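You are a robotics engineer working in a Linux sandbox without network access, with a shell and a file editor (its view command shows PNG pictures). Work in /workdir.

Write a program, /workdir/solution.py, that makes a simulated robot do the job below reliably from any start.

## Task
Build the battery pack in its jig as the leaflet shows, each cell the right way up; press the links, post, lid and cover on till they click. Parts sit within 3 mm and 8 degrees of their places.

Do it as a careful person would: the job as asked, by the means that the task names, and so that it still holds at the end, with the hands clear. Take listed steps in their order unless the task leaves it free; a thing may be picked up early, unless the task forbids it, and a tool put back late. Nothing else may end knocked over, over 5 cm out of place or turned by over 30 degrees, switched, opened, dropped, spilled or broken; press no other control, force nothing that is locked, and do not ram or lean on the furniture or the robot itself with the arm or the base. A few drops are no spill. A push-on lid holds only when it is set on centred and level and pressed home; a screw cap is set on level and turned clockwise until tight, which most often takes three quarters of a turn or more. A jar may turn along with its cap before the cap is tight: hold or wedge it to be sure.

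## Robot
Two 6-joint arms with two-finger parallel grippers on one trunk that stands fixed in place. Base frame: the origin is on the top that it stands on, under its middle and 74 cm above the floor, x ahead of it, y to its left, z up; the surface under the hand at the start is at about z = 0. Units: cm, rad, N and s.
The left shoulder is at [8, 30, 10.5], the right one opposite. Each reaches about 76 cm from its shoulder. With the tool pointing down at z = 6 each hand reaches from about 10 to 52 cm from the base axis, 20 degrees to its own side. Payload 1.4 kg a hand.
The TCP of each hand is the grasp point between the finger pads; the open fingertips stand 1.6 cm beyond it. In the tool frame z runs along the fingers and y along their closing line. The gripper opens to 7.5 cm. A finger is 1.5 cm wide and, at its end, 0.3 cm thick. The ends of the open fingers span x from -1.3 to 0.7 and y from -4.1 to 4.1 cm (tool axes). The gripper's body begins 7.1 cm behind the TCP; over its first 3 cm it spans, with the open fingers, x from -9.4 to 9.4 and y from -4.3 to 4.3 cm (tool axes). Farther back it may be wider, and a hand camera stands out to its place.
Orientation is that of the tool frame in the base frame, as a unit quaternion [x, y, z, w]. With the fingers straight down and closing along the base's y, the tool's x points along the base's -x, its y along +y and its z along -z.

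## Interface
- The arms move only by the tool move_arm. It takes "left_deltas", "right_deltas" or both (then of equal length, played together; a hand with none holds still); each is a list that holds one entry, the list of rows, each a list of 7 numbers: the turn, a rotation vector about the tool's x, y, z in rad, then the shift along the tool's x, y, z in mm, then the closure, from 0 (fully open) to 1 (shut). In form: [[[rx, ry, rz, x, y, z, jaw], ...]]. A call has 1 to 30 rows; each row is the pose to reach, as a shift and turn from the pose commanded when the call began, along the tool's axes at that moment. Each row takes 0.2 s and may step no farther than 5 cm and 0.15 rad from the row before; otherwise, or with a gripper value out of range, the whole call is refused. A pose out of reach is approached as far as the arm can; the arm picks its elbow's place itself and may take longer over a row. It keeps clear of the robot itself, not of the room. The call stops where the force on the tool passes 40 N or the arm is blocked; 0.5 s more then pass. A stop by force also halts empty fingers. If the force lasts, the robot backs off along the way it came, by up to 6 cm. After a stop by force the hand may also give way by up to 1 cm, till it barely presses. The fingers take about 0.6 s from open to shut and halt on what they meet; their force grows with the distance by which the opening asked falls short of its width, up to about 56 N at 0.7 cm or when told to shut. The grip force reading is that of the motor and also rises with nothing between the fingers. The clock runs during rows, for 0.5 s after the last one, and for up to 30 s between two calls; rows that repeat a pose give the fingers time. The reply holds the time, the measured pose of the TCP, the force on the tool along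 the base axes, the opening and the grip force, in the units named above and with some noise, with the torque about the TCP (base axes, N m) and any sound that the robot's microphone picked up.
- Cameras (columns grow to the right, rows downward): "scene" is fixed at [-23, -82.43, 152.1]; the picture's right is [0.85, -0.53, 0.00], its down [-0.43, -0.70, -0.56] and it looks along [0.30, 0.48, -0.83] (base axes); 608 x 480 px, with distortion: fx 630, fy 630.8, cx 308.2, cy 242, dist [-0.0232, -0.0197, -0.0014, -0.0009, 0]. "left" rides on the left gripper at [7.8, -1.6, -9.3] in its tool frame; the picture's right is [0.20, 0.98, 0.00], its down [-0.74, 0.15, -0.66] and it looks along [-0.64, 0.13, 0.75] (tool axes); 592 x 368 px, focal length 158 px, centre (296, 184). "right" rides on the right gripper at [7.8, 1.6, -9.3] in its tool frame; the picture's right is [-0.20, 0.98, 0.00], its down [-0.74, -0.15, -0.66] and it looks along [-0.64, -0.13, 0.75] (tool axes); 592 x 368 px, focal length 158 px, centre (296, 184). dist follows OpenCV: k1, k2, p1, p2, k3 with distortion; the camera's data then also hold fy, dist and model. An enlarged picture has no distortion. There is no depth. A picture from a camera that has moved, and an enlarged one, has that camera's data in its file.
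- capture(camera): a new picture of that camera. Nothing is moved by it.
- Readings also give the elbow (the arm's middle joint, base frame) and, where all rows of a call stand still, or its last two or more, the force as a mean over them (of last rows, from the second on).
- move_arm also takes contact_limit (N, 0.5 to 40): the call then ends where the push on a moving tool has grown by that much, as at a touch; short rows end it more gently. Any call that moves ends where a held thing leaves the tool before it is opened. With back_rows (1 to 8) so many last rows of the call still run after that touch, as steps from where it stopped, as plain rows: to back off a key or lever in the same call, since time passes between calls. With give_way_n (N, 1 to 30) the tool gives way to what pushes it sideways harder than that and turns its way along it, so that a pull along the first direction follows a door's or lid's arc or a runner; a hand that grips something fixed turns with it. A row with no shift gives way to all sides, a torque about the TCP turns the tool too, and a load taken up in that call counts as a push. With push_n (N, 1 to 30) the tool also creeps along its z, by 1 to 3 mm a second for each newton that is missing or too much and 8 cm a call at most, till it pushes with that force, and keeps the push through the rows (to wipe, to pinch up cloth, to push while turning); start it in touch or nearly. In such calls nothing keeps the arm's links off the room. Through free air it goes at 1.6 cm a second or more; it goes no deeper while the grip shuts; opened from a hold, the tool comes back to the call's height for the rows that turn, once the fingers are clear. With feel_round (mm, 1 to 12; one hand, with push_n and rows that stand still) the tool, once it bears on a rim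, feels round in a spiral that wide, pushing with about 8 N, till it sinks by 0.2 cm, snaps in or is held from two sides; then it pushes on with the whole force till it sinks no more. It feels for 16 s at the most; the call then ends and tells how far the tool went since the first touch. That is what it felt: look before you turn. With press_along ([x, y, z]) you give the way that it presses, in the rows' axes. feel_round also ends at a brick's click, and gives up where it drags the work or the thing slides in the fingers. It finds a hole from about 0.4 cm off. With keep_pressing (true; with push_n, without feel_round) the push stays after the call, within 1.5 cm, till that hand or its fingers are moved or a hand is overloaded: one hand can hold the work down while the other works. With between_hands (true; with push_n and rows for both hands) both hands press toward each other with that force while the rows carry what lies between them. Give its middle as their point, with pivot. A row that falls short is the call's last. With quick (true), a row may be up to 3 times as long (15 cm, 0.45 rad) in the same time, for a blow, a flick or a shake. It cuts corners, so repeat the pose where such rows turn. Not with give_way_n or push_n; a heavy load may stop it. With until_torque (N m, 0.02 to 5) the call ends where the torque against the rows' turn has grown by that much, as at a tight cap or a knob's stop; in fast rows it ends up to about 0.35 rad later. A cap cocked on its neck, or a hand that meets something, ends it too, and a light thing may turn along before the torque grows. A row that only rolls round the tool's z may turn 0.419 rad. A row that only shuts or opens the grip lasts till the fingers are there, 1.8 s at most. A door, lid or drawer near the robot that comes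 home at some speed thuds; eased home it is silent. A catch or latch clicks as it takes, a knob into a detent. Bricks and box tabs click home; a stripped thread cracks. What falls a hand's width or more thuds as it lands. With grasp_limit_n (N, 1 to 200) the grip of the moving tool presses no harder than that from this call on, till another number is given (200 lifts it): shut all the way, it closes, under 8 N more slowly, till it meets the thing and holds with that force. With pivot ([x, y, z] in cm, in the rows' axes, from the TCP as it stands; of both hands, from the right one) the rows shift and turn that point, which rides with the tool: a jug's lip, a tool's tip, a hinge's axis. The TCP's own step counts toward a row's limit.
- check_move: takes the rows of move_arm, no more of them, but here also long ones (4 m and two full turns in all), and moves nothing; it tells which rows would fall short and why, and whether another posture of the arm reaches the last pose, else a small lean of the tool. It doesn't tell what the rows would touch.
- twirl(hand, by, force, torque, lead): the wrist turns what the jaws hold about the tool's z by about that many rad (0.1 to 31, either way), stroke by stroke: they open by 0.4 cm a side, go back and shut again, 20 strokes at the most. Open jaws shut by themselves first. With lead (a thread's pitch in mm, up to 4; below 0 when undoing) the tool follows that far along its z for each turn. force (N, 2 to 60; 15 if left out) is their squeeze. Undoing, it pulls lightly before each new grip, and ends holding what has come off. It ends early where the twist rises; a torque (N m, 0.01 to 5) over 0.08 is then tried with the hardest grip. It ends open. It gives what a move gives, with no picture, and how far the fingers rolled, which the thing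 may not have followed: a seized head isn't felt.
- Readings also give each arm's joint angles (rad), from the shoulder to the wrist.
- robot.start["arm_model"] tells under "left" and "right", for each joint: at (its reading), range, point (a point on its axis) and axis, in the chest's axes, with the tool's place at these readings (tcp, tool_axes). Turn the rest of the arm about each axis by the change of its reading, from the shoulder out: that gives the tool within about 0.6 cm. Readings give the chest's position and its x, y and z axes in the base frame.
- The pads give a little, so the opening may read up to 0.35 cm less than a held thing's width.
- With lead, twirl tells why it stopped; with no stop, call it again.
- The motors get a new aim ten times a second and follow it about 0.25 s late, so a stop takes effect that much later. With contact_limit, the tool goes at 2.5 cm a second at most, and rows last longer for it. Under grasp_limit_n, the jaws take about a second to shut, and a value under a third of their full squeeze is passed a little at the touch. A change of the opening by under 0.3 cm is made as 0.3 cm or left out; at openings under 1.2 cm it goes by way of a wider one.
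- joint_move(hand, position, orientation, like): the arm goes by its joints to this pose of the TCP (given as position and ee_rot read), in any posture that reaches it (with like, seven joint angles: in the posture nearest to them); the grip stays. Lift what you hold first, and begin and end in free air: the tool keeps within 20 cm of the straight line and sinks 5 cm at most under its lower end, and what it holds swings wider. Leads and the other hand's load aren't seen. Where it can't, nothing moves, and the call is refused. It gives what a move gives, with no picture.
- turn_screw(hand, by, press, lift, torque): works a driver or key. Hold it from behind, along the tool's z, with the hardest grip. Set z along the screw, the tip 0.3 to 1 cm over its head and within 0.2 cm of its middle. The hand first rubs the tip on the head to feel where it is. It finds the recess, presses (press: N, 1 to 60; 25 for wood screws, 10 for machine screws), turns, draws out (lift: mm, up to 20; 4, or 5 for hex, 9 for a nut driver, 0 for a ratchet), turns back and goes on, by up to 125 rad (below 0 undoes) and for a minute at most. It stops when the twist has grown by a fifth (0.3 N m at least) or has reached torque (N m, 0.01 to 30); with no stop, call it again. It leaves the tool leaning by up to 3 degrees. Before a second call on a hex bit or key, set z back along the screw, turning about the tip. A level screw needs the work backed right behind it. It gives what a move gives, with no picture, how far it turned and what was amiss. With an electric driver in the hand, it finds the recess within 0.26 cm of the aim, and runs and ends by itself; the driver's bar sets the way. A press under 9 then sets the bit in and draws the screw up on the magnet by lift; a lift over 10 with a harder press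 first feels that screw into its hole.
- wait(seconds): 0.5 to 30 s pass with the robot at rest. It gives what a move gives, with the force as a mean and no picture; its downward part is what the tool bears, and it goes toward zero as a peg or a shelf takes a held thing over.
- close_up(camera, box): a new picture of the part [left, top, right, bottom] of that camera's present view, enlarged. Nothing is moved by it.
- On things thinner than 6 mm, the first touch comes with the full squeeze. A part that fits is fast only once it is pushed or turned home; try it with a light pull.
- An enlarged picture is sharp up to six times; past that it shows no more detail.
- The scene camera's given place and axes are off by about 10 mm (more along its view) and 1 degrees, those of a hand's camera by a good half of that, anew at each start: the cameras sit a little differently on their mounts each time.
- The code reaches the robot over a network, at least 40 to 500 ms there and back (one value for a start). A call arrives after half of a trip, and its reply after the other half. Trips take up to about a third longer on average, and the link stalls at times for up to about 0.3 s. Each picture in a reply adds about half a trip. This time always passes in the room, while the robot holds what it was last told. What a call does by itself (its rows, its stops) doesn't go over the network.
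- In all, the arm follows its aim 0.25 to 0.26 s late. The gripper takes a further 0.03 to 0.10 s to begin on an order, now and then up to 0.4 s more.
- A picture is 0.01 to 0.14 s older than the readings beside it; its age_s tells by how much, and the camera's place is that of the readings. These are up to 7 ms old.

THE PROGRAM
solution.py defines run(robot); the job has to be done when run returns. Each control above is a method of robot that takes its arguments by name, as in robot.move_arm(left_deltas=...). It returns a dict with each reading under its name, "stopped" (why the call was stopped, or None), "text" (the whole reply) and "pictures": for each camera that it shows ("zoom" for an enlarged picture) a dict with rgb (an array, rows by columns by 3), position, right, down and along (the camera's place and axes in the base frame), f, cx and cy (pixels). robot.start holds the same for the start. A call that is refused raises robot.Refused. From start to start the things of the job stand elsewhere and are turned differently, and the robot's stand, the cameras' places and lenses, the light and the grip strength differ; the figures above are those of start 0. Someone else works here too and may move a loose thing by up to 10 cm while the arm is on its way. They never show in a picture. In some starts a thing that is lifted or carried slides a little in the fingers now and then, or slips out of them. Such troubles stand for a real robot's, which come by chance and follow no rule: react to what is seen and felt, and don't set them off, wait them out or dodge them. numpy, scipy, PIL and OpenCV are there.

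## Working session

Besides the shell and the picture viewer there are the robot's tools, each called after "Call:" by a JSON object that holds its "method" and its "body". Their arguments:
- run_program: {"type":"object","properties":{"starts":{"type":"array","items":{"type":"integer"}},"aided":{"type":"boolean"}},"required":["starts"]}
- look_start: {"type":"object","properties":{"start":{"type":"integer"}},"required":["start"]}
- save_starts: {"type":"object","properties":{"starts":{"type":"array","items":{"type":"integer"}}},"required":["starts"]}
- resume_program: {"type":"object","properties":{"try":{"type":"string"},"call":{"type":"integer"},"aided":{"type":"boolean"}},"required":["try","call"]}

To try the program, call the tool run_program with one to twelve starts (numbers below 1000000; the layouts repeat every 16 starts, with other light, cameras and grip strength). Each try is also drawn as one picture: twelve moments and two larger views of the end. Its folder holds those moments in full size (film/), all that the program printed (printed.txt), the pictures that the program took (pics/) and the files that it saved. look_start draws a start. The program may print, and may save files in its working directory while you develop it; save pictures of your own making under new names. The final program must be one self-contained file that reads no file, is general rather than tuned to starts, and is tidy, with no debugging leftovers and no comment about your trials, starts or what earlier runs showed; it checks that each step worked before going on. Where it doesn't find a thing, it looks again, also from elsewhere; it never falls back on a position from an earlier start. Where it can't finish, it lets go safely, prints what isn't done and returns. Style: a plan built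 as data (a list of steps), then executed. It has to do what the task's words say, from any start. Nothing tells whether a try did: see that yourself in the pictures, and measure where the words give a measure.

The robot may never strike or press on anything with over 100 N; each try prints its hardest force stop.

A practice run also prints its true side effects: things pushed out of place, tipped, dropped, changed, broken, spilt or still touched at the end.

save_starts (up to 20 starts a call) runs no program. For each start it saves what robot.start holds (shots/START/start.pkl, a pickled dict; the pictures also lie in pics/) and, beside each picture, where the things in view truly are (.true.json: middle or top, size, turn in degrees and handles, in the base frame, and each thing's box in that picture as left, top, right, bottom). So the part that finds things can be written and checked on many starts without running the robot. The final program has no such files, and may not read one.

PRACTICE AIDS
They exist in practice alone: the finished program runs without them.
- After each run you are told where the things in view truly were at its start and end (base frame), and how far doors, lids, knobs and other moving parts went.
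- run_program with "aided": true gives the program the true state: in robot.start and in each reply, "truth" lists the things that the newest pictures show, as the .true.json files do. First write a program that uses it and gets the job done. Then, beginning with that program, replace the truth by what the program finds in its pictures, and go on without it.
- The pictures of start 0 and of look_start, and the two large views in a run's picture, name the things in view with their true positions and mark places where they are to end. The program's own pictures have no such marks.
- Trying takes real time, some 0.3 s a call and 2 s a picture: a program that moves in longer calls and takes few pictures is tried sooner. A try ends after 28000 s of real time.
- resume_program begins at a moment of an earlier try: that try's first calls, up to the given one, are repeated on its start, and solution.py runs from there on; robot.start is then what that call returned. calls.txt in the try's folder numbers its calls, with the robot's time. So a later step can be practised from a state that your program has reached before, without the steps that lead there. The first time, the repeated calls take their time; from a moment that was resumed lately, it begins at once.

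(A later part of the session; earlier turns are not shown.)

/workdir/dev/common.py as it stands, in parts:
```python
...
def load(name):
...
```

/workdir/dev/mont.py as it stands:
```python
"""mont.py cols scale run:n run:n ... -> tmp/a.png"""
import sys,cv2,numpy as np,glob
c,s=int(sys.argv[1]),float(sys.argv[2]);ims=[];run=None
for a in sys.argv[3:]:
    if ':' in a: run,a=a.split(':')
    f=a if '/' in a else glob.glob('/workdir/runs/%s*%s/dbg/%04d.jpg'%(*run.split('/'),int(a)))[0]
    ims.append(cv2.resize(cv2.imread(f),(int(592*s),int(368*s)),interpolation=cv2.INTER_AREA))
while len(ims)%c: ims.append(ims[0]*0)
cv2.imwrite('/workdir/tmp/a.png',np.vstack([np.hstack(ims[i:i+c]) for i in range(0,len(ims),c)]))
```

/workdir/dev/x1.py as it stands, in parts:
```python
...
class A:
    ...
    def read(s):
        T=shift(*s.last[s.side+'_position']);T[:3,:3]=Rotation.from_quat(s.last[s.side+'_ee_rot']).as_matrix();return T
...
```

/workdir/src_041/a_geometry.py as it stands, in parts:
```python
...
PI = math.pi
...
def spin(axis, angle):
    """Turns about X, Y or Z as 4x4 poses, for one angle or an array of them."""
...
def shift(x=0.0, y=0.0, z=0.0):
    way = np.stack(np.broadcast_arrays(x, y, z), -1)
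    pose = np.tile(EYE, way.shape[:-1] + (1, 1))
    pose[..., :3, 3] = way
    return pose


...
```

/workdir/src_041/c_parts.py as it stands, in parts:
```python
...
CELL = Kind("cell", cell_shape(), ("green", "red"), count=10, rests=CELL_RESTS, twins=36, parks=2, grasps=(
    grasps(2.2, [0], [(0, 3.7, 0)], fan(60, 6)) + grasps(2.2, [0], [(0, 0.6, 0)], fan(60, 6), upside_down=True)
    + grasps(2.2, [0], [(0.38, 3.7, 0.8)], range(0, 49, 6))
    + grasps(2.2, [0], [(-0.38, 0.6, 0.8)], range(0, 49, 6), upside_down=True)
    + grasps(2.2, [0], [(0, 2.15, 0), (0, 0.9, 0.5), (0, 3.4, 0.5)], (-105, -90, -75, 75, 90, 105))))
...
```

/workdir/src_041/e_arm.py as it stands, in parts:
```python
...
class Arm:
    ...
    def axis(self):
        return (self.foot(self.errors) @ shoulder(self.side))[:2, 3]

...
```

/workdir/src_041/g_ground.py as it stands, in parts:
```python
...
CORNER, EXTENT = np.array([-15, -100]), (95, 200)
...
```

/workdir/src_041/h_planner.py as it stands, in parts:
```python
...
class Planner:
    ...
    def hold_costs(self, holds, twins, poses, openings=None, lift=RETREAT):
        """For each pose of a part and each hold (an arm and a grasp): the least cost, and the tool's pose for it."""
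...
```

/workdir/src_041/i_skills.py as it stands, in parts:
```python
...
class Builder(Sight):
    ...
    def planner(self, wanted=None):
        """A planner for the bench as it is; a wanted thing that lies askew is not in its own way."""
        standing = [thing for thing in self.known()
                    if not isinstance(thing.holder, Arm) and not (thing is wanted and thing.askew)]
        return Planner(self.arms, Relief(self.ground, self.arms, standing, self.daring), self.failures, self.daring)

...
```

```bash
cd /workdir && awk '$1>=615' runs/042_start1647/calls.txt | awk '{printf "%s:%s:%s ", $1,$2,substr($4,1,3)}'; echo; ls runs/042_start1647/pics/*.png | sed 's/.*\///' | sort -n | tail -45 | tr '\n' ' '
```

```text
615:1091.5:clo 616:1092.1:clo 617:1093.2:clo 618:1094.7:mov 619:1095.7:mov 620:1096.7:mov 621:1097.7:mov 622:1099.3:mov 623:1100.5:mov 624:1101.7:mov 625:1102.9:mov 626:1104.1:mov 627:1105.3:mov 628:1106.5:mov 629:1108.5:mov 630:1109.7:mov 631:1111.5:mov 632:1112.5:mov 633:1112.8:clo 634:1113.7:clo 635:1114.5:clo 636:1115.4:clo 637:1116.2:clo 638:1116.9:clo 639:1117.6:clo 640:1122.9:mov 641:1124.1:mov 642:1124.5:cap 643:1126.5:clo 644:1130.2:mov 645:1132.6:mov 646:1134.3:mov 647:1136.1:mov 648:1136.4:clo 649:1139.8:mov 650:1140.8:mov 651:1141.9:mov 652:1148.8:mov 653:1149.1:cap 654:1150.7:clo 655:1158.4:mov 656:1159.8:mov 657:1160.1:cap 658:1161.0:clo 659:1171.0:clo 660:1182.2:mov 661:1189.7:mov 662:1193.5:mov 663:1193.8:cap 664:1195.4:clo 665:1208.1:mov 666:1208.4:cap 667:1210.0:clo 668:1244.7:mov 669:1245.1:cap 670:1246.7:clo 671:1258.2:mov 672:1258.5:cap 673:1260.3:clo 674:1295.0:mov 675:1295.4:cap 676:1296.9:clo 677:1310.8:mov 678:1311.1:cap 679:1312.6:clo 680:1343.8:mov 681:1344.8:mov 682:1345.7:mov 683:1346.8:mov 684:1350.7:mov 
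624_zoom.png 625_zoom.png 629_right.png 630_zoom.png 635_zoom.png 638_zoom.png 639_zoom.png 652_zoom.png 653_zoom.png 657_right.png 658_zoom.png 664_zoom.png 667_zoom.png 668_zoom.png 669_zoom.png 670_zoom.png 671_zoom.png 672_zoom.png 689_zoom.png 690_zoom.png 691_zoom.png 692_zoom.png 693_zoom.png 694_zoom.png 695_zoom.png 698_right.png 699_zoom.png 704_zoom.png 709_right.png 710_zoom.png 714_right.png 715_zoom.png 716_zoom.png 720_right.png 721_zoom.png 723_right.png 724_zoom.png 727_right.png 728_zoom.png 730_right.png 731_zoom.png 733_right.png 734_zoom.png 737_right.png 738_zoom.png 
```

```bash
cd /workdir && P=runs/042_start1647/pics; python3 dev/mont.py 3 0.7 $P/698_right.png $P/699_zoom.png $P/704_zoom.png $P/709_right.png $P/710_zoom.png $P/714_right.png $P/715_zoom.png $P/720_right.png $P/721_zoom.png $P/724_zoom.png $P/728_zoom.png $P/731_zoom.png
```

```text
(no output)
```

View /workdir/tmp/a.png

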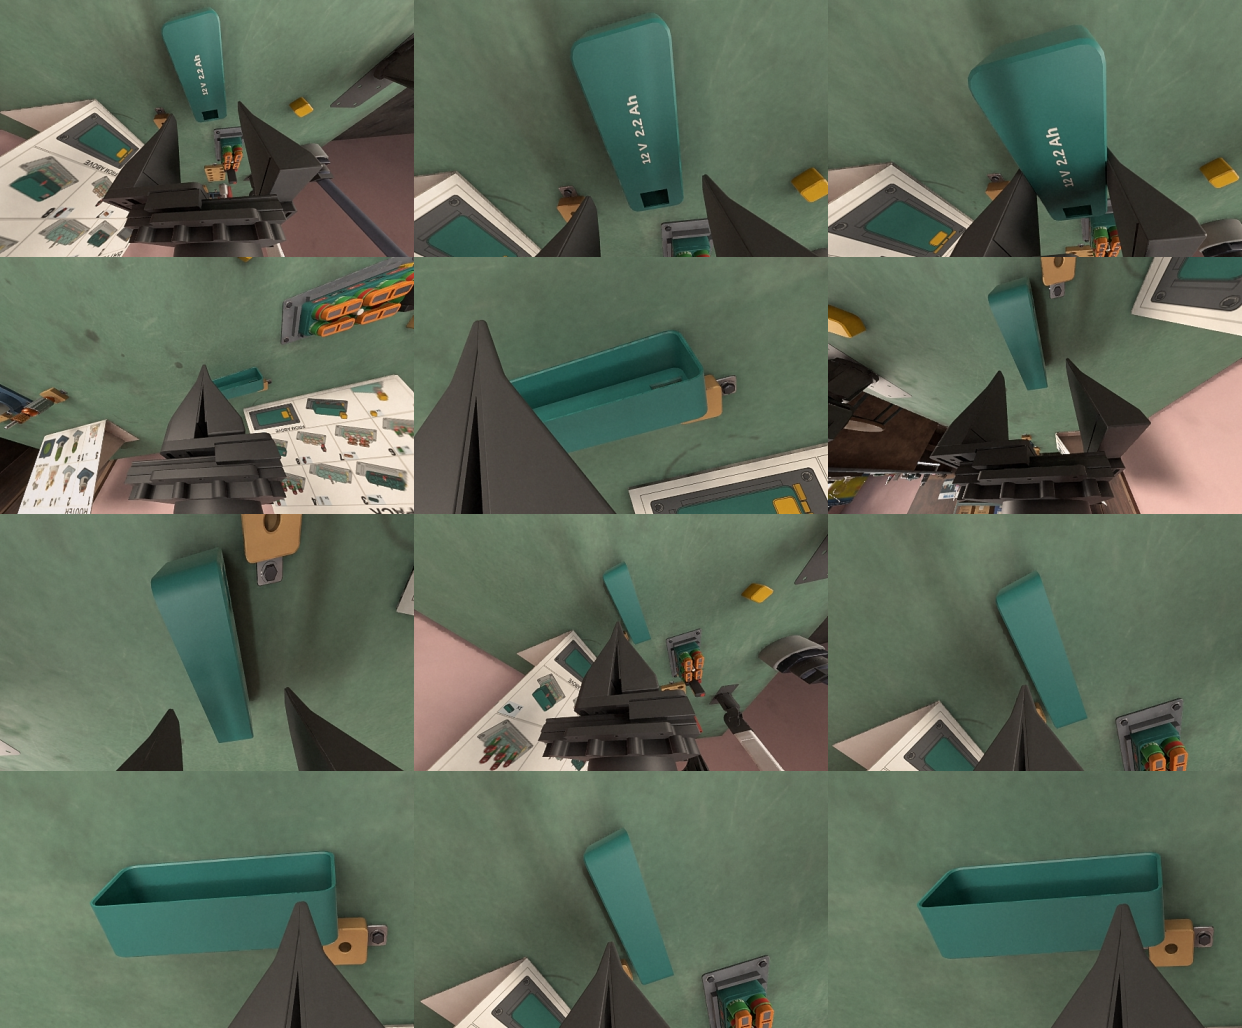

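```bash
cd /workdir && for s in 1645 1654; do echo == $s; wc -l runs/042_start$s/calls.txt; ls runs/042_start$s/pics/*.png | sed 's/.*\///' | sort -n | tr '\n' ' ' | tail -c 1500; echo; done; head -5 runs/042_start1645/calls.txt
```

```text
== 1645
437 runs/042_start1645/calls.txt
.png 063_left.png 064_zoom.png 066_left.png 067_zoom.png 068_zoom.png 071_right.png 072_zoom.png 073_zoom.png 074_zoom.png 078_right.png 079_zoom.png 085_zoom.png 088_zoom.png 089_zoom.png 099_zoom.png 100_zoom.png 106_right.png 107_zoom.png 113_zoom.png 117_zoom.png 118_zoom.png 130_zoom.png 131_zoom.png 137_right.png 138_zoom.png 139_zoom.png 140_zoom.png 141_zoom.png 147_zoom.png 149_zoom.png 150_zoom.png 166_zoom.png 167_zoom.png 173_right.png 174_zoom.png 175_zoom.png 176_zoom.png 177_zoom.png 186_zoom.png 188_zoom.png 189_zoom.png 203_zoom.png 204_zoom.png 209_right.png 210_zoom.png 211_zoom.png 212_zoom.png 218_zoom.png 225_left.png 226_zoom.png 228_left.png 229_zoom.png 235_right.png 236_zoom.png 237_zoom.png 242_zoom.png 244_zoom.png 245_zoom.png 261_zoom.png 262_zoom.png 267_right.png 268_zoom.png 269_zoom.png 275_zoom.png 278_zoom.png 279_zoom.png 292_zoom.png 293_zoom.png 299_left.png 300_zoom.png 306_zoom.png 310_zoom.png 323_right.png 324_zoom.png 325_zoom.png 332_zoom.png 336_zoom.png 337_zoom.png 349_zoom.png 350_zoom.png 355_right.png 356_zoom.png 362_zoom.png 364_zoom.png 365_zoom.png 376_zoom.png 377_zoom.png 382_right.png 383_zoom.png 390_zoom.png 393_zoom.png 394_zoom.png 409_zoom.png 410_zoom.png 414_right.png 415_zoom.png 420_zoom.png 424_zoom.png 425_zoom.png 437_zoom.png 438_zoom.png 445_right.png 446_zoom.png 451_zoom.png 453_zoom.png 454_zoom.png 464_zoom.png 465_zoom.png 471_left.png 472_zoom.png 473_zoom.png 476_left.png 477_zoom.png 478_zoom.png 
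== 1654
902 runs/042_start1654/calls.txt
oom.png 464_zoom.png 469_left.png 470_zoom.png 473_left.png 474_zoom.png 486_left.png 487_zoom.png 500_left.png 501_zoom.png 512_left.png 513_zoom.png 525_left.png 526_zoom.png 538_left.png 539_zoom.png 550_left.png 551_zoom.png 560_left.png 561_zoom.png 571_left.png 572_zoom.png 581_left.png 582_zoom.png 592_left.png 593_zoom.png 602_left.png 603_zoom.png 614_left.png 615_zoom.png 618_left.png 619_zoom.png 629_left.png 630_zoom.png 636_left.png 637_zoom.png 648_left.png 649_zoom.png 659_zoom.png 662_zoom.png 674_right.png 675_zoom.png 676_zoom.png 681_zoom.png 684_zoom.png 685_zoom.png 697_zoom.png 698_zoom.png 703_left.png 704_zoom.png 710_zoom.png 712_zoom.png 713_zoom.png 727_zoom.png 728_zoom.png 733_right.png 734_zoom.png 743_right.png 744_zoom.png 749_zoom.png 751_zoom.png 752_zoom.png 770_zoom.png 771_zoom.png 775_right.png 776_zoom.png 777_zoom.png 780_right.png 781_zoom.png 787_zoom.png 789_zoom.png 790_zoom.png 803_zoom.png 804_zoom.png 807_right.png 808_zoom.png 814_zoom.png 816_zoom.png 817_zoom.png 831_zoom.png 832_zoom.png 836_right.png 837_zoom.png 842_zoom.png 846_zoom.png 856_right.png 857_zoom.png 862_zoom.png 865_zoom.png 866_zoom.png 867_zoom.png 868_zoom.png 869_zoom.png 870_zoom.png 885_zoom.png 886_zoom.png 887_zoom.png 888_zoom.png 889_zoom.png 890_zoom.png 894_right.png 895_zoom.png 902_zoom.png 904_zoom.png 905_zoom.png 930_zoom.png 931_zoom.png 932_zoom.png 935_right.png 936_zoom.png 941_zoom.png 943_zoom.png 944_zoom.png 960_zoom.png 961_zoom.png 
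1 2.0 s move_arm
2 5.4 s move_arm
3 5.5 s capture
4 5.6 s close_up
5 7.4 s move_arm
```

View /workdir/runs/042_start1645/film.png

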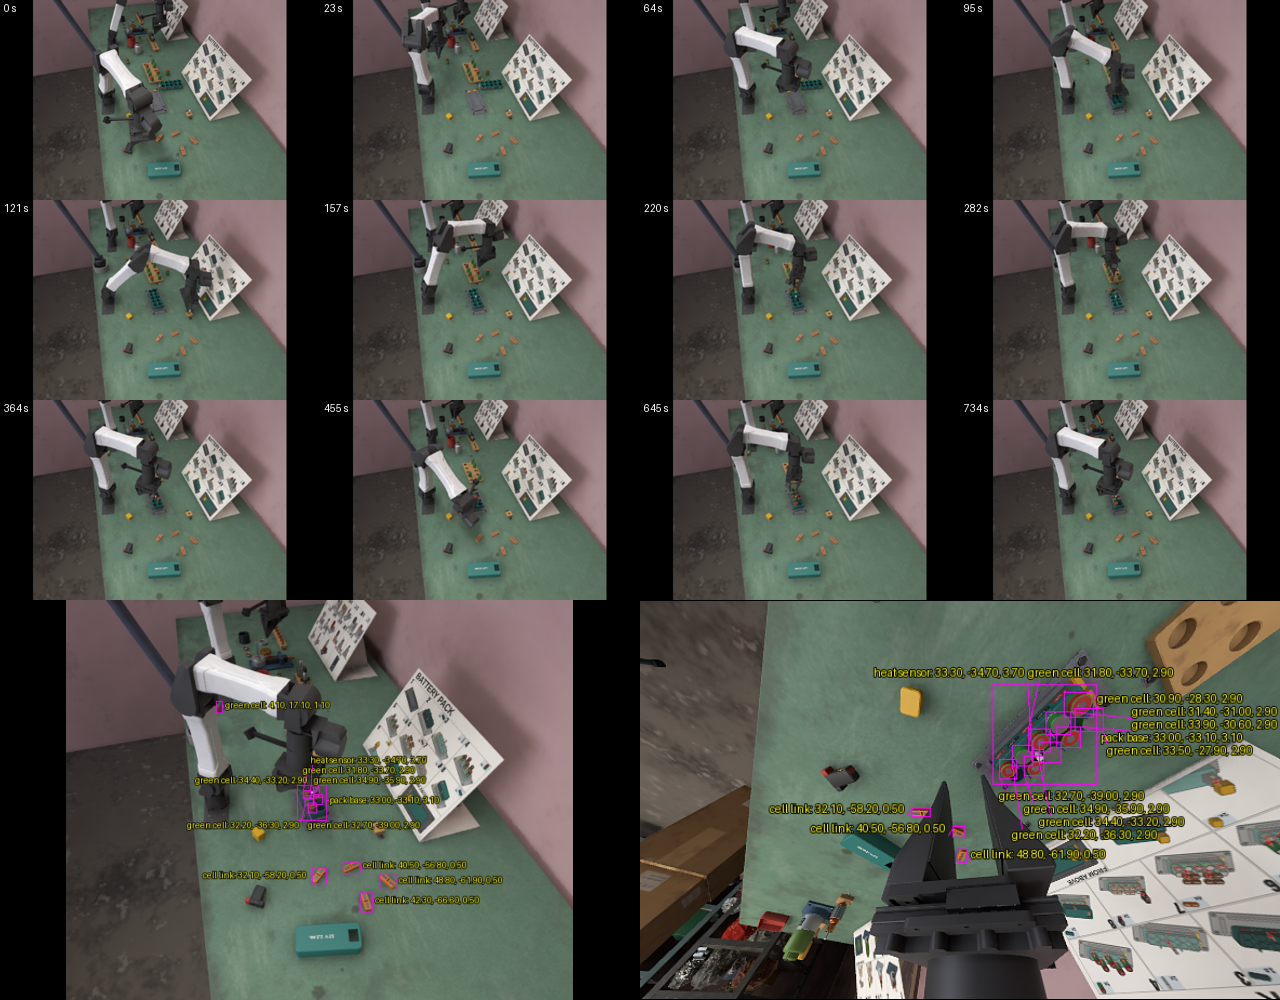

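View /workdir/runs/042_start1654/film.png

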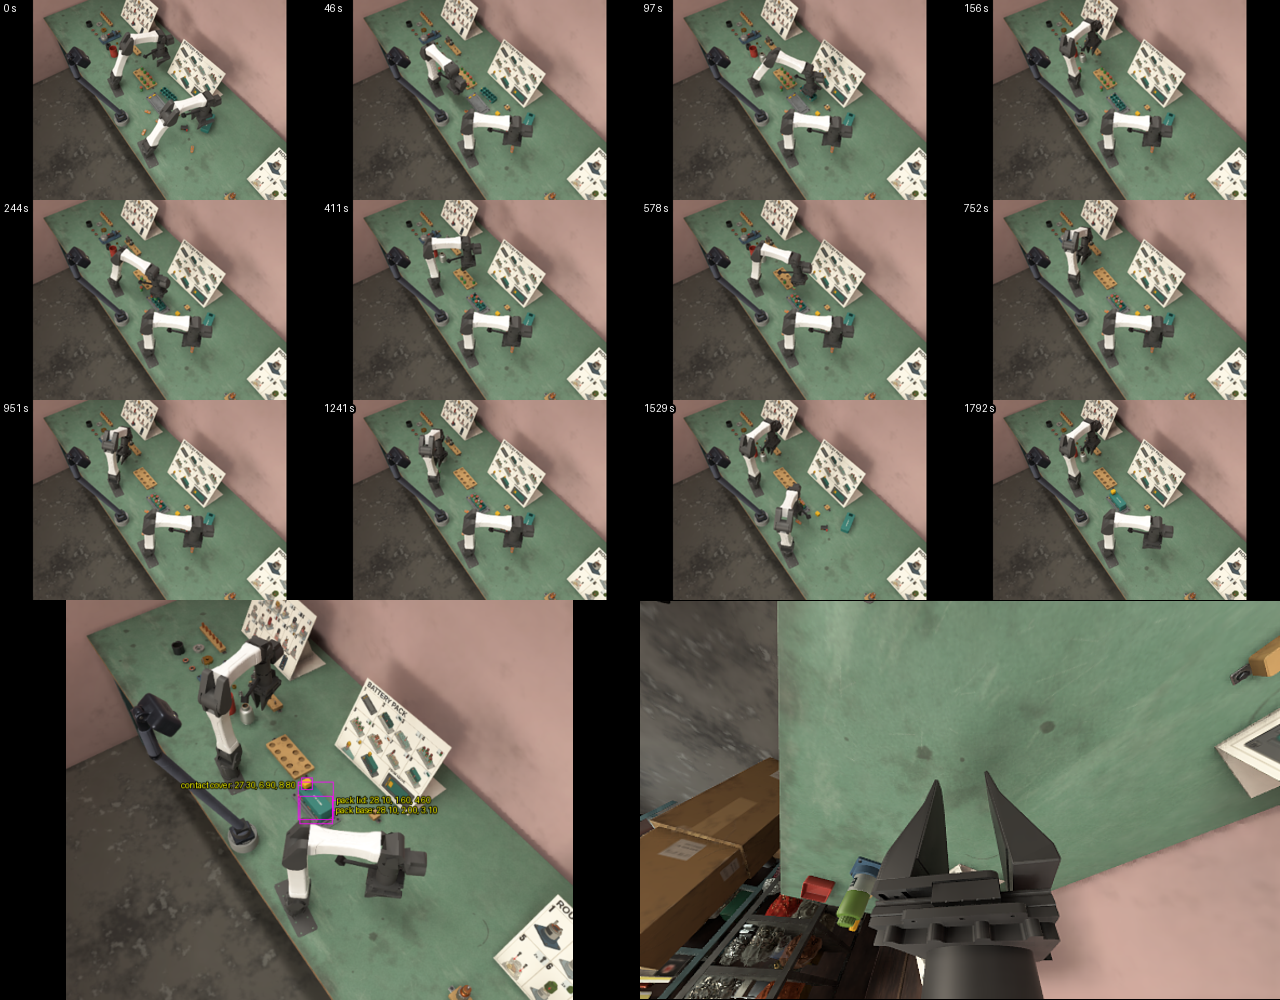

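```bash
cd /workdir && P=runs/042_start1645/pics; Q=runs/042_start1654/pics; python3 dev/mont.py 3 0.7 $P/225_left.png $P/226_zoom.png $P/471_left.png $P/473_zoom.png $P/476_left.png $P/478_zoom.png $Q/469_left.png $Q/473_left.png $Q/474_zoom.png $Q/538_left.png $Q/648_left.png $Q/649_zoom.png; awk '$1>=415' runs/042_start1645/calls.txt | awk '{printf "%s:%s:%s ", $1,$2,substr($4,1,3)}'
```

```text
415:618.4:mov 416:619.4:mov 417:621.0:mov 418:621.8:mov 419:621.8:clo 420:622.4:clo 421:645.4:mov 422:651.8:mov 423:658.6:mov 424:662.6:mov 425:662.7:cap 426:663.1:clo 427:665.6:clo 428:690.5:mov 429:690.5:cap 430:691.0:clo 431:693.6:clo 432:720.2:mov 433:721.0:mov 434:721.8:mov 435:722.6:mov 436:729.6:mov 437:733.6:mov 
```

View /workdir/tmp/a.png

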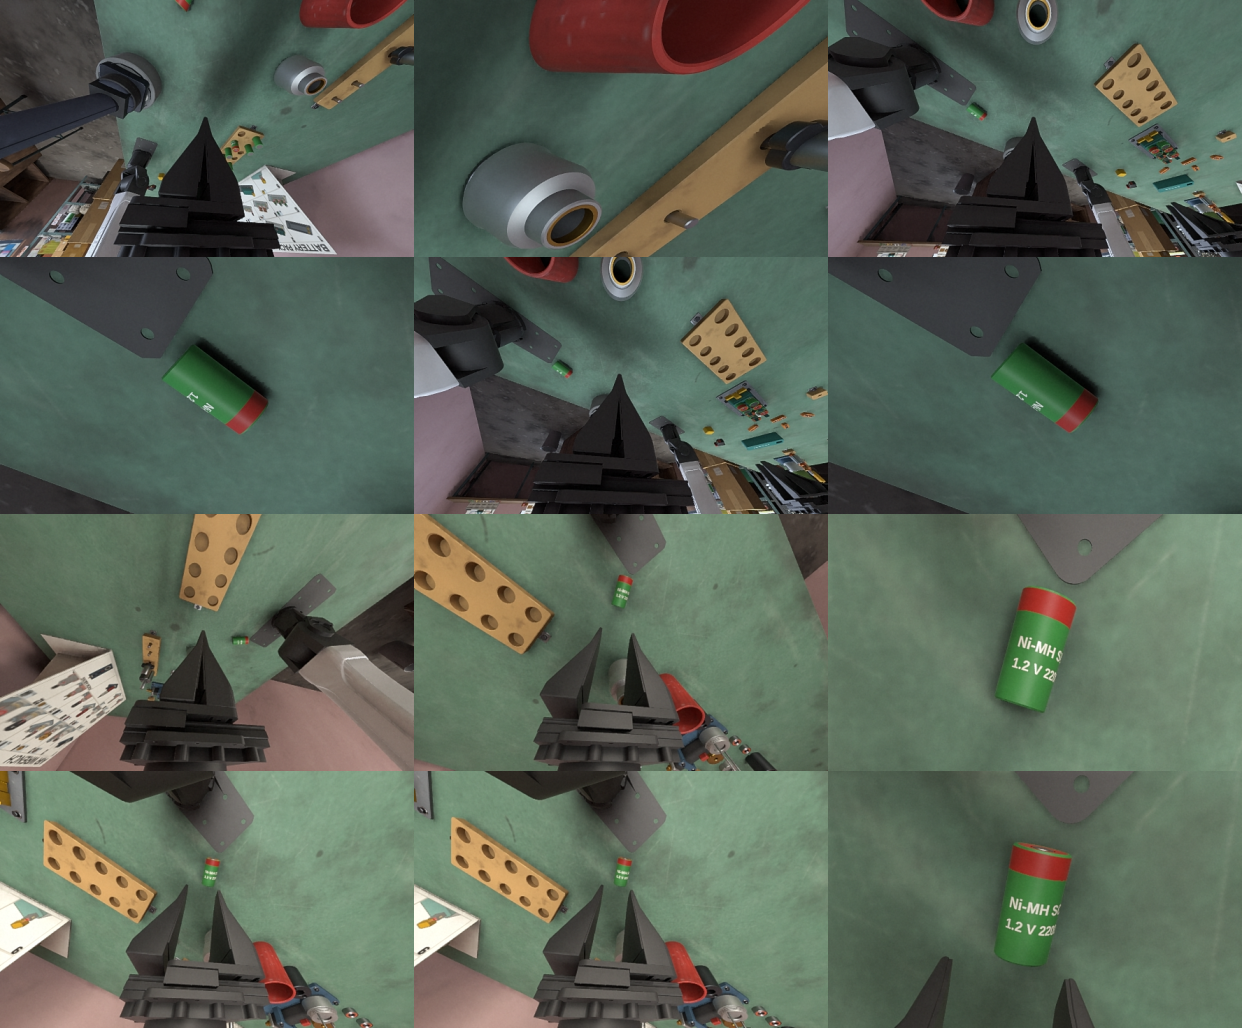

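```bash
cd /workdir && cat dev/mk.sh && dev/mk.sh dev/hooks.py && ls dev tmp | tr '\n' ' '
```

```text
#!/bin/bash
cd /workdir; cat src/?_*.py "$@" > solution.py; python3 -c "
import time;t=time.time();exec(compile(''.join(open(f).read() for f in sorted(__import__('glob').glob('/workdir/src/?_*.py'))),'s','exec'));print('import %.1fs'%(time.time()-t))"; python3 -m py_compile solution.py; date
import 1.7s
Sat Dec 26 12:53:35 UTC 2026
dev: after.py chk.py common.py f1.py fitcell.py fr1.py fr2.py hooks.py ins.py insp.py leaf.py mk.sh mont.py p1.py plan1.py plan2.py rs.py st.sh sub.py x1.py x2.py x3.py x4.py  tmp: a.png b.png c.png cal10.npy cal10_.npy cal10_b.npy cal10_g.npy cal10_gb.npy cal10_gsb.npy cal10_s.npy calx.npy e1.py edit1.py edit2.py f1.pkl f1.py f2.py f3.py fix.py g0.png g1.png g2.png g3.png k1.py k2.py k3.py k4.py lin.pkl mounts.pkl o1.txt obs10.pkl obs10b.pkl p1.py p2.py p3.py p4.py p_a.txt p_b.txt postpics.pkl postviews.pkl resume.py s1.py s2.py src_before_028 src_before_032 t1.py t2.py t3.py t4.py t5.py t6.py t7.py t8.py t9.py x5.py x6.py x7.py x8.py 
```

Call:
{"method": "run_program", "body": {"starts": [1645,1654], "aided": true}}

```text
start 1645: the program ran to its end; ended at 1029 s after 670 calls; force stops 0; side effects: none; picture: runs/044_start1645/film.png
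truly, at the start (base frame, cm): pack base middle [44.0, -22.7, 2.7], turned 2.0 degrees; green cell middle [17.7, 4.5, 2.2], turned 34.0 degrees; green cell middle [31.4, -8.4, 2.5], turned -81.0 degrees; green cell middle [30.8, -4.3, 2.5], turned -81.0 degrees; green cell middle [32.1, -12.6, 2.5], turned -81.0 degrees; green cell middle [32.7, -16.7, 2.5], turned -81.0 degrees; green cell middle [35.5, 0.7, 2.5], turned -81.0 degrees; green cell middle [44.0, -11.1, 2.2], turned 102.0 degrees; green cell middle [36.1, -3.4, 2.5], turned -81.0 degrees; green cell middle [37.4, -11.7, 2.5], turned -81.0 degrees; green cell middle [38.1, -15.9, 2.5], turned -81.0 degrees; heat sensor middle [50.2, -45.9, 2.4], turned -81.0 degrees; cell link middle [40.5, -56.8, 0.5], turned 20.0 degrees; cell link middle [32.1, -58.2, 0.5], turned 46.0 degrees; cell link middle [48.8, -61.9, 0.5], turned -57.0 degrees; cell link middle [42.3, -66.6, 0.5], turned 95.0 degrees
truly, at the end (base frame, cm): pack base middle [33.1, -33.1, 3.1], turned -81.0 degrees; terminal post middle [32.3, -28.1, 7.3], turned -81.0 degrees; pack lid middle [33.1, -33.4, 4.6], turned -81.0 degrees; contact cover middle [32.3, -28.1, 8.8], turned -81.0 degrees; hammer cage middle [20.1, 35.9, 2.2], turned -81.0 degrees; cam spring middle [29.2, 32.7, 0.9], turned -81.0 degrees; vane rotor middle [37.4, 35.1, 4.4], turned -81.0 degrees; motor sleeve middle [21.6, 26.5, 4.1], turned -81.0 degrees; drive anvil middle [38.3, 29.1, 4.3], turned 9.0 degrees; bronze end plate middle [23.4, 59.7, 0.6], turned -81.0 degrees; hammer pin middle [39.2, 23.7, 1.7], turned -81.0 degrees; hammer pin middle [39.8, 20.0, 1.7], turned -81.0 degrees; alloy end plate middle [22.4, 69.1, 0.6], turned -81.0 degrees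; leaflet middle [57.2, 53.4, 13.3], turned -81.0 degrees; leaflet middle [66.6, -29.3, 13.3], turned -81.0 degrees
base into the jig: stopped in row 26 (right hand): the held thing left the tool; the commanded pose is now the measured one
plus-up cell 3: stopped in row 10 (right hand): the held thing left the tool; the commanded pose is now the measured one

start 1654: the program ran to its end; ended at 1011 s after 639 calls; force stops 0; side effects: none; picture: runs/044_start1654/film.png
truly, at the start (base frame, cm): pack base middle [37.8, 4.7, 2.7], turned -74.0 degrees; green cell middle [26.4, 26.6, 2.5], turned -81.0 degrees; green cell middle [22.3, 17.9, 2.2], turned -56.0 degrees; green cell middle [27.1, 22.4, 2.5], turned -81.0 degrees; green cell middle [27.7, 18.3, 2.5], turned -81.0 degrees; green cell middle [30.5, 35.7, 2.5], turned -81.0 degrees; green cell middle [31.8, 27.4, 2.5], turned -81.0 degrees; green cell middle [31.1, 31.6, 2.5], turned -81.0 degrees; green cell middle [32.4, 23.3, 2.5], turned -81.0 degrees; green cell middle [33.1, 19.1, 2.5], turned -81.0 degrees; heat sensor middle [45.2, -10.9, 2.4], turned -81.0 degrees; cell link middle [9.8, -15.3, 0.5], turned -139.0 degrees; cell link middle [32.7, -40.2, 0.5], turned -126.0 degrees; cell link middle [22.0, -12.5, 0.5], turned 117.0 degrees; cell link middle [18.6, -1.7, 0.5], turned 132.0 degrees; terminal post middle [35.4, -24.5, 1.0], turned -31.0 degrees
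truly, at the end (base frame, cm): pack base middle [28.0, 2.0, 3.1], turned -81.0 degrees; green cell middle [27.3, -1.3, 2.9], turned 119.0 degrees; green cell middle [29.8, -0.9, 2.9], turned -148.0 degrees; green cell middle [26.0, 6.8, 2.9], turned -107.0 degrees; green cell middle [28.6, 7.1, 2.9], turned -159.0 degrees; green cell middle [28.9, 4.5, 2.9], turned -144.0 degrees; green cell middle [26.4, 4.1, 2.9], turned 120.0 degrees; green cell middle [26.8, 1.4, 2.9], turned -139.0 degrees; green cell middle [29.4, 1.8, 2.9], turned 102.0 degrees; heat sensor middle [28.3, 0.3, 3.7], turned -53.0 degrees; cell link middle [30.0, -2.2, 5.5], turned -81.0 degrees; cell link middle [27.4, -2.6, 5.5], turned 99.0 degrees; cell link middle [29.2, 3.1, 5.5], turned 99.0 degrees; terminal post middle [27.3, 6.9, 7.3], turned -80.0 degrees; pack lid middle [28.1, 1.6, 4.6], turned -81.0 degrees; contact cover middle [27.3, 6.9, 8.8], turned 100.0 degrees
```

```bash
cd /workdir && cat > tmp/u1.py <<'EOF'
exec(open('/workdir/dev/common.py').read())
w=load('runs/044_start1645/state_10.pkl')
print([ (a.side,a.axis()) for a in w.arms])
H=w.ground.heights.reshape(EXTENT)
for x in range(24,-8,-2): print('%3d'%x,' '.join('%2d'%H[x+15,y+100] for y in range(50,-52,-2)))
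for daring in (0,5):
    w.daring=daring; p=w.planner()
    holds=[(a,g) for a in w.arms for g in CELL.grasps]
    print('daring',daring, 'y from 50 to -4')
    for x in range(20,-4,-2):
        row=''
        for y in range(50,-6,-2):
            poses=shift(x,y)@spin(Z,np.arange(4)*PI/4)@CELL.rests[2]
            c,_=p.hold_costs(holds,CELL.twins,poses)
            row+=' %d'%np.isfinite(c.min(1)).sum()
        print('%3d'%x,row,flush=True)
EOF
time python3 tmp/u1.py
```

```text
[('left', array([ 4.05 , 31.095])), ('right', array([  5.197, -28.689]))]
 24  6  9 11  0  0  0  0  0  0  0  0  0  0  0  0  9  0  0  0  0  0  0  0  0  0  0  0  0  0  0  0  0  0  0  0  0  0  0  0  0  0  0  0  0  0  0  0  0  0  0  0
 22  6  9  9 11  0  0  0  0  0  0  0  9  9  0  0  0  0  0  0  0  0  0  0  0  0  0  0  0  0  0  0  0  0  0  0  0  0  0  0  0  0  0  0  0  0  0  0  0  0  0  0
 20  6  9  9 11  0  0  0  0  0  0  0  0  0  0  0  0  0  0  0  0  0  0  0  0  0  0  0  0  0  0  0  0  0  0  0  0  0  0  0  0  0  0  0  0  0  0  0  0  0  0  0
 18  6  9  9 11  0  0  6  0  0  0  9  0  9  0  0  0  0  0  0  0  0  0  0  0  0  0  0  0  0  0  0  0  0  0  0  0  0  0  0  0  0  0  0  0  0  0  0  0  0  0  0
 16  6  9  9 11  0  0  0  9  0  0  0  6  0  0  0  0  0  0  0  0  0  0  0  0  0  0  0  0  0  0  0  0  0  0  0  0  0  0  0  0  0  0  0  0  0  0  0  0  0  0  0
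 14  6  3  3  0  0  0  0  0  0  0  0  0  0  0  0  0  0  0  0  0  0  0  0  0  0  0  0  0  0  0  0  0  0  0  0  0  0  0  0  0  0  0  0  0  0  0  0  0  0  0  0
 12  0  0  0  0  0  0  0  0  0  0  0  0  0  0  0  0  0  0  0  0  0  0  0  0  0  0  0  0  0  0  0  0  0  0  0  0  0  0  0  0  0  0  0  0  0  0  0  0  0  0  0
 10  0  0  0  0  0  0  0  0  0  0  0  0  0  0  0  0  0  0  0  0  0  0  0  0  0  0  0  0  0  0  0  0  0  0  0  0  0  0  0  0  0  0  0  0  0  0  0  0  0  0  0
  8  0  0  0  0  0  0  0  0  0  0  0  0  0  0  0  0  0  0  0  0  0  0  0  0  0  0  0  0  0  0  0  0  0  0  0  0  0  0  0  0  0  0  0  0  0  0  0  0  0  0  0
  6  0  0  0  0  0  3  3  3  3 11 11 11 11 11 11  0  0  0  0  0  0  0  0  0  0  0  0  0  0  0  0  0  0  0  0  9 11 11 11 11 11  6  6  3  3  0  0  0  0  0  0
  4  0  0  0  0  0  3  3 11 11 11 11 11 11  9  6  0  0  0  0  0  0  0  0  0  0  0  0  0  0  0  0  0  0  0  0  3  3  3  3 11 11 11  3  3  3  0  0  0  0  0  0
  2  0  0  0  0 11 11 11 11 11 11 11 11  3  3  3  0  0  0  0  0  0  0  0  0  6  9  0  0  0  0  0  0  0  0  0  3  3  3 11 11 11 11 11 11  3  0  0  0  0  0  0
  0  0  0 11 11 11  9  9  9  6  6  3  3  3  3  3  0  0  0  0  0  0  0  0  9 11 11  9  0  0  0  0  0  0  0  0  3  3  3  3  3  3 11 11 11 11  0  0  0  0  0  0
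 -2  3  0  0  0  0  0  0  0  0  0  0  0  0  0  0  0  0  0  0  0  0  0  6 11 11 11 11 11  0  0  0  0  0  0  0  0  0  0  0  0  0  0  0  0 11 11 11  0  0 11 11
 -4  0  0  0  0  0  0  0  0  0  0  0  0  0  0  0  0  0  0  0  0  0  0  0 11 11 11 11 11  0  0  0  0  0  0  0  0  0  0 11 11 11 11 11 11 11 11 11 11 11 11 11
 -6  0  0  0  0  0  0  0  0  0  0  0  0  0  0  0  0  0  0  0  0  0  0  0 11 11 11 11  0  0  0  0  0  0 11 11 11 11 11 11 11 11 11 11 11 11 11 11 11 11 11 11
daring 0 y from 50 to -4
 20  1 0 0 0 0 0 0 0 0 0 0 0 0 0 2 3 3 4 4 4 4 4 4 4 4 4 4 4
 18  1 0 0 0 0 0 0 0 0 0 0 0 2 2 2 4 4 4 4 4 4 4 4 4 4 4 4 4
 16  1 1 0 0 0 0 0 0 0 0 0 0 1 2 4 4 4 4 4 4 4 4 4 4 4 4 4 4
 14  3 2 0 1 0 0 0 0 0 0 0 0 2 3 4 4 4 4 4 4 4 4 4 4 4 4 4 4
 12  3 3 2 1 0 0 0 0 0 0 0 1 1 2 4 4 4 4 4 4 4 4 4 4 4 4 4 4
 10  4 2 2 2 1 0 0 0 0 0 0 0 0 1 3 4 4 4 4 4 4 4 4 4 4 4 4 4
  8  4 3 2 1 0 0 0 0 0 0 0 0 0 0 0 3 4 4 4 4 4 4 4 4 4 4 4 4
  6  4 4 3 1 0 0 0 0 0 0 0 0 0 0 0 0 3 4 4 4 4 4 4 4 3 3 3 4
  4  4 3 2 1 0 0 0 0 0 0 0 0 0 0 0 0 1 3 3 3 3 3 2 1 1 0 0 3
  2  3 3 1 0 0 0 0 0 0 0 0 0 0 0 0 0 1 3 3 3 3 2 1 0 0 0 0 1
  0  3 2 1 0 0 0 0 0 0 0 0 0 0 0 0 0 1 2 2 2 1 0 0 0 0 0 0 0
 -2  1 1 0 0 0 0 0 0 0 0 0 0 0 0 0 0 1 2 2 1 1 0 0 0 0 0 0 0
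daring 5 y from 50 to -4
 20  4 4 4 4 4 4 4 4 4 4 4 4 4 4 4 4 4 4 4 4 4 4 4 4 4 4 4 4
 18  4 4 4 4 4 4 4 4 4 4 4 4 4 4 4 4 4 4 4 4 4 4 4 4 4 4 4 4
 16  4 4 4 4 4 4 4 4 4 4 4 4 4 4 4 4 4 4 4 4 4 4 4 4 4 4 4 4
 14  4 4 4 4 4 4 4 4 4 4 4 4 4 4 4 4 4 4 4 4 4 4 4 4 4 4 4 4
 12  4 4 4 4 4 4 4 4 4 4 4 4 4 4 4 4 4 4 4 4 4 4 4 4 4 4 4 4
 10  4 4 4 4 4 4 4 4 4 2 3 4 4 4 4 4 4 4 4 4 4 4 4 4 4 4 4 4
  8  4 4 4 4 3 2 1 1 0 0 0 1 1 1 2 3 4 4 4 4 4 4 4 4 4 4 4 4
  6  4 4 4 4 2 0 0 0 0 0 0 0 0 0 0 2 4 4 4 4 4 4 4 4 4 4 4 4
  4  4 4 4 4 1 0 0 0 0 0 0 0 0 0 0 0 4 4 4 4 4 4 4 4 3 3 3 4
  2  4 4 4 4 1 0 0 0 0 0 0 0 0 0 0 0 3 4 4 4 3 3 2 1 0 0 0 2
  0  4 4 4 2 1 0 0 0 0 0 0 0 0 0 0 0 2 3 4 4 3 2 1 0 0 0 0 0
 -2  4 4 3 1 0 0 0 0 0 0 0 0 0 0 0 0 2 4 4 3 1 1 0 0 0 0 0 0
real	2m36.586s
user	1m47.957s
sys	0m31.976s
```

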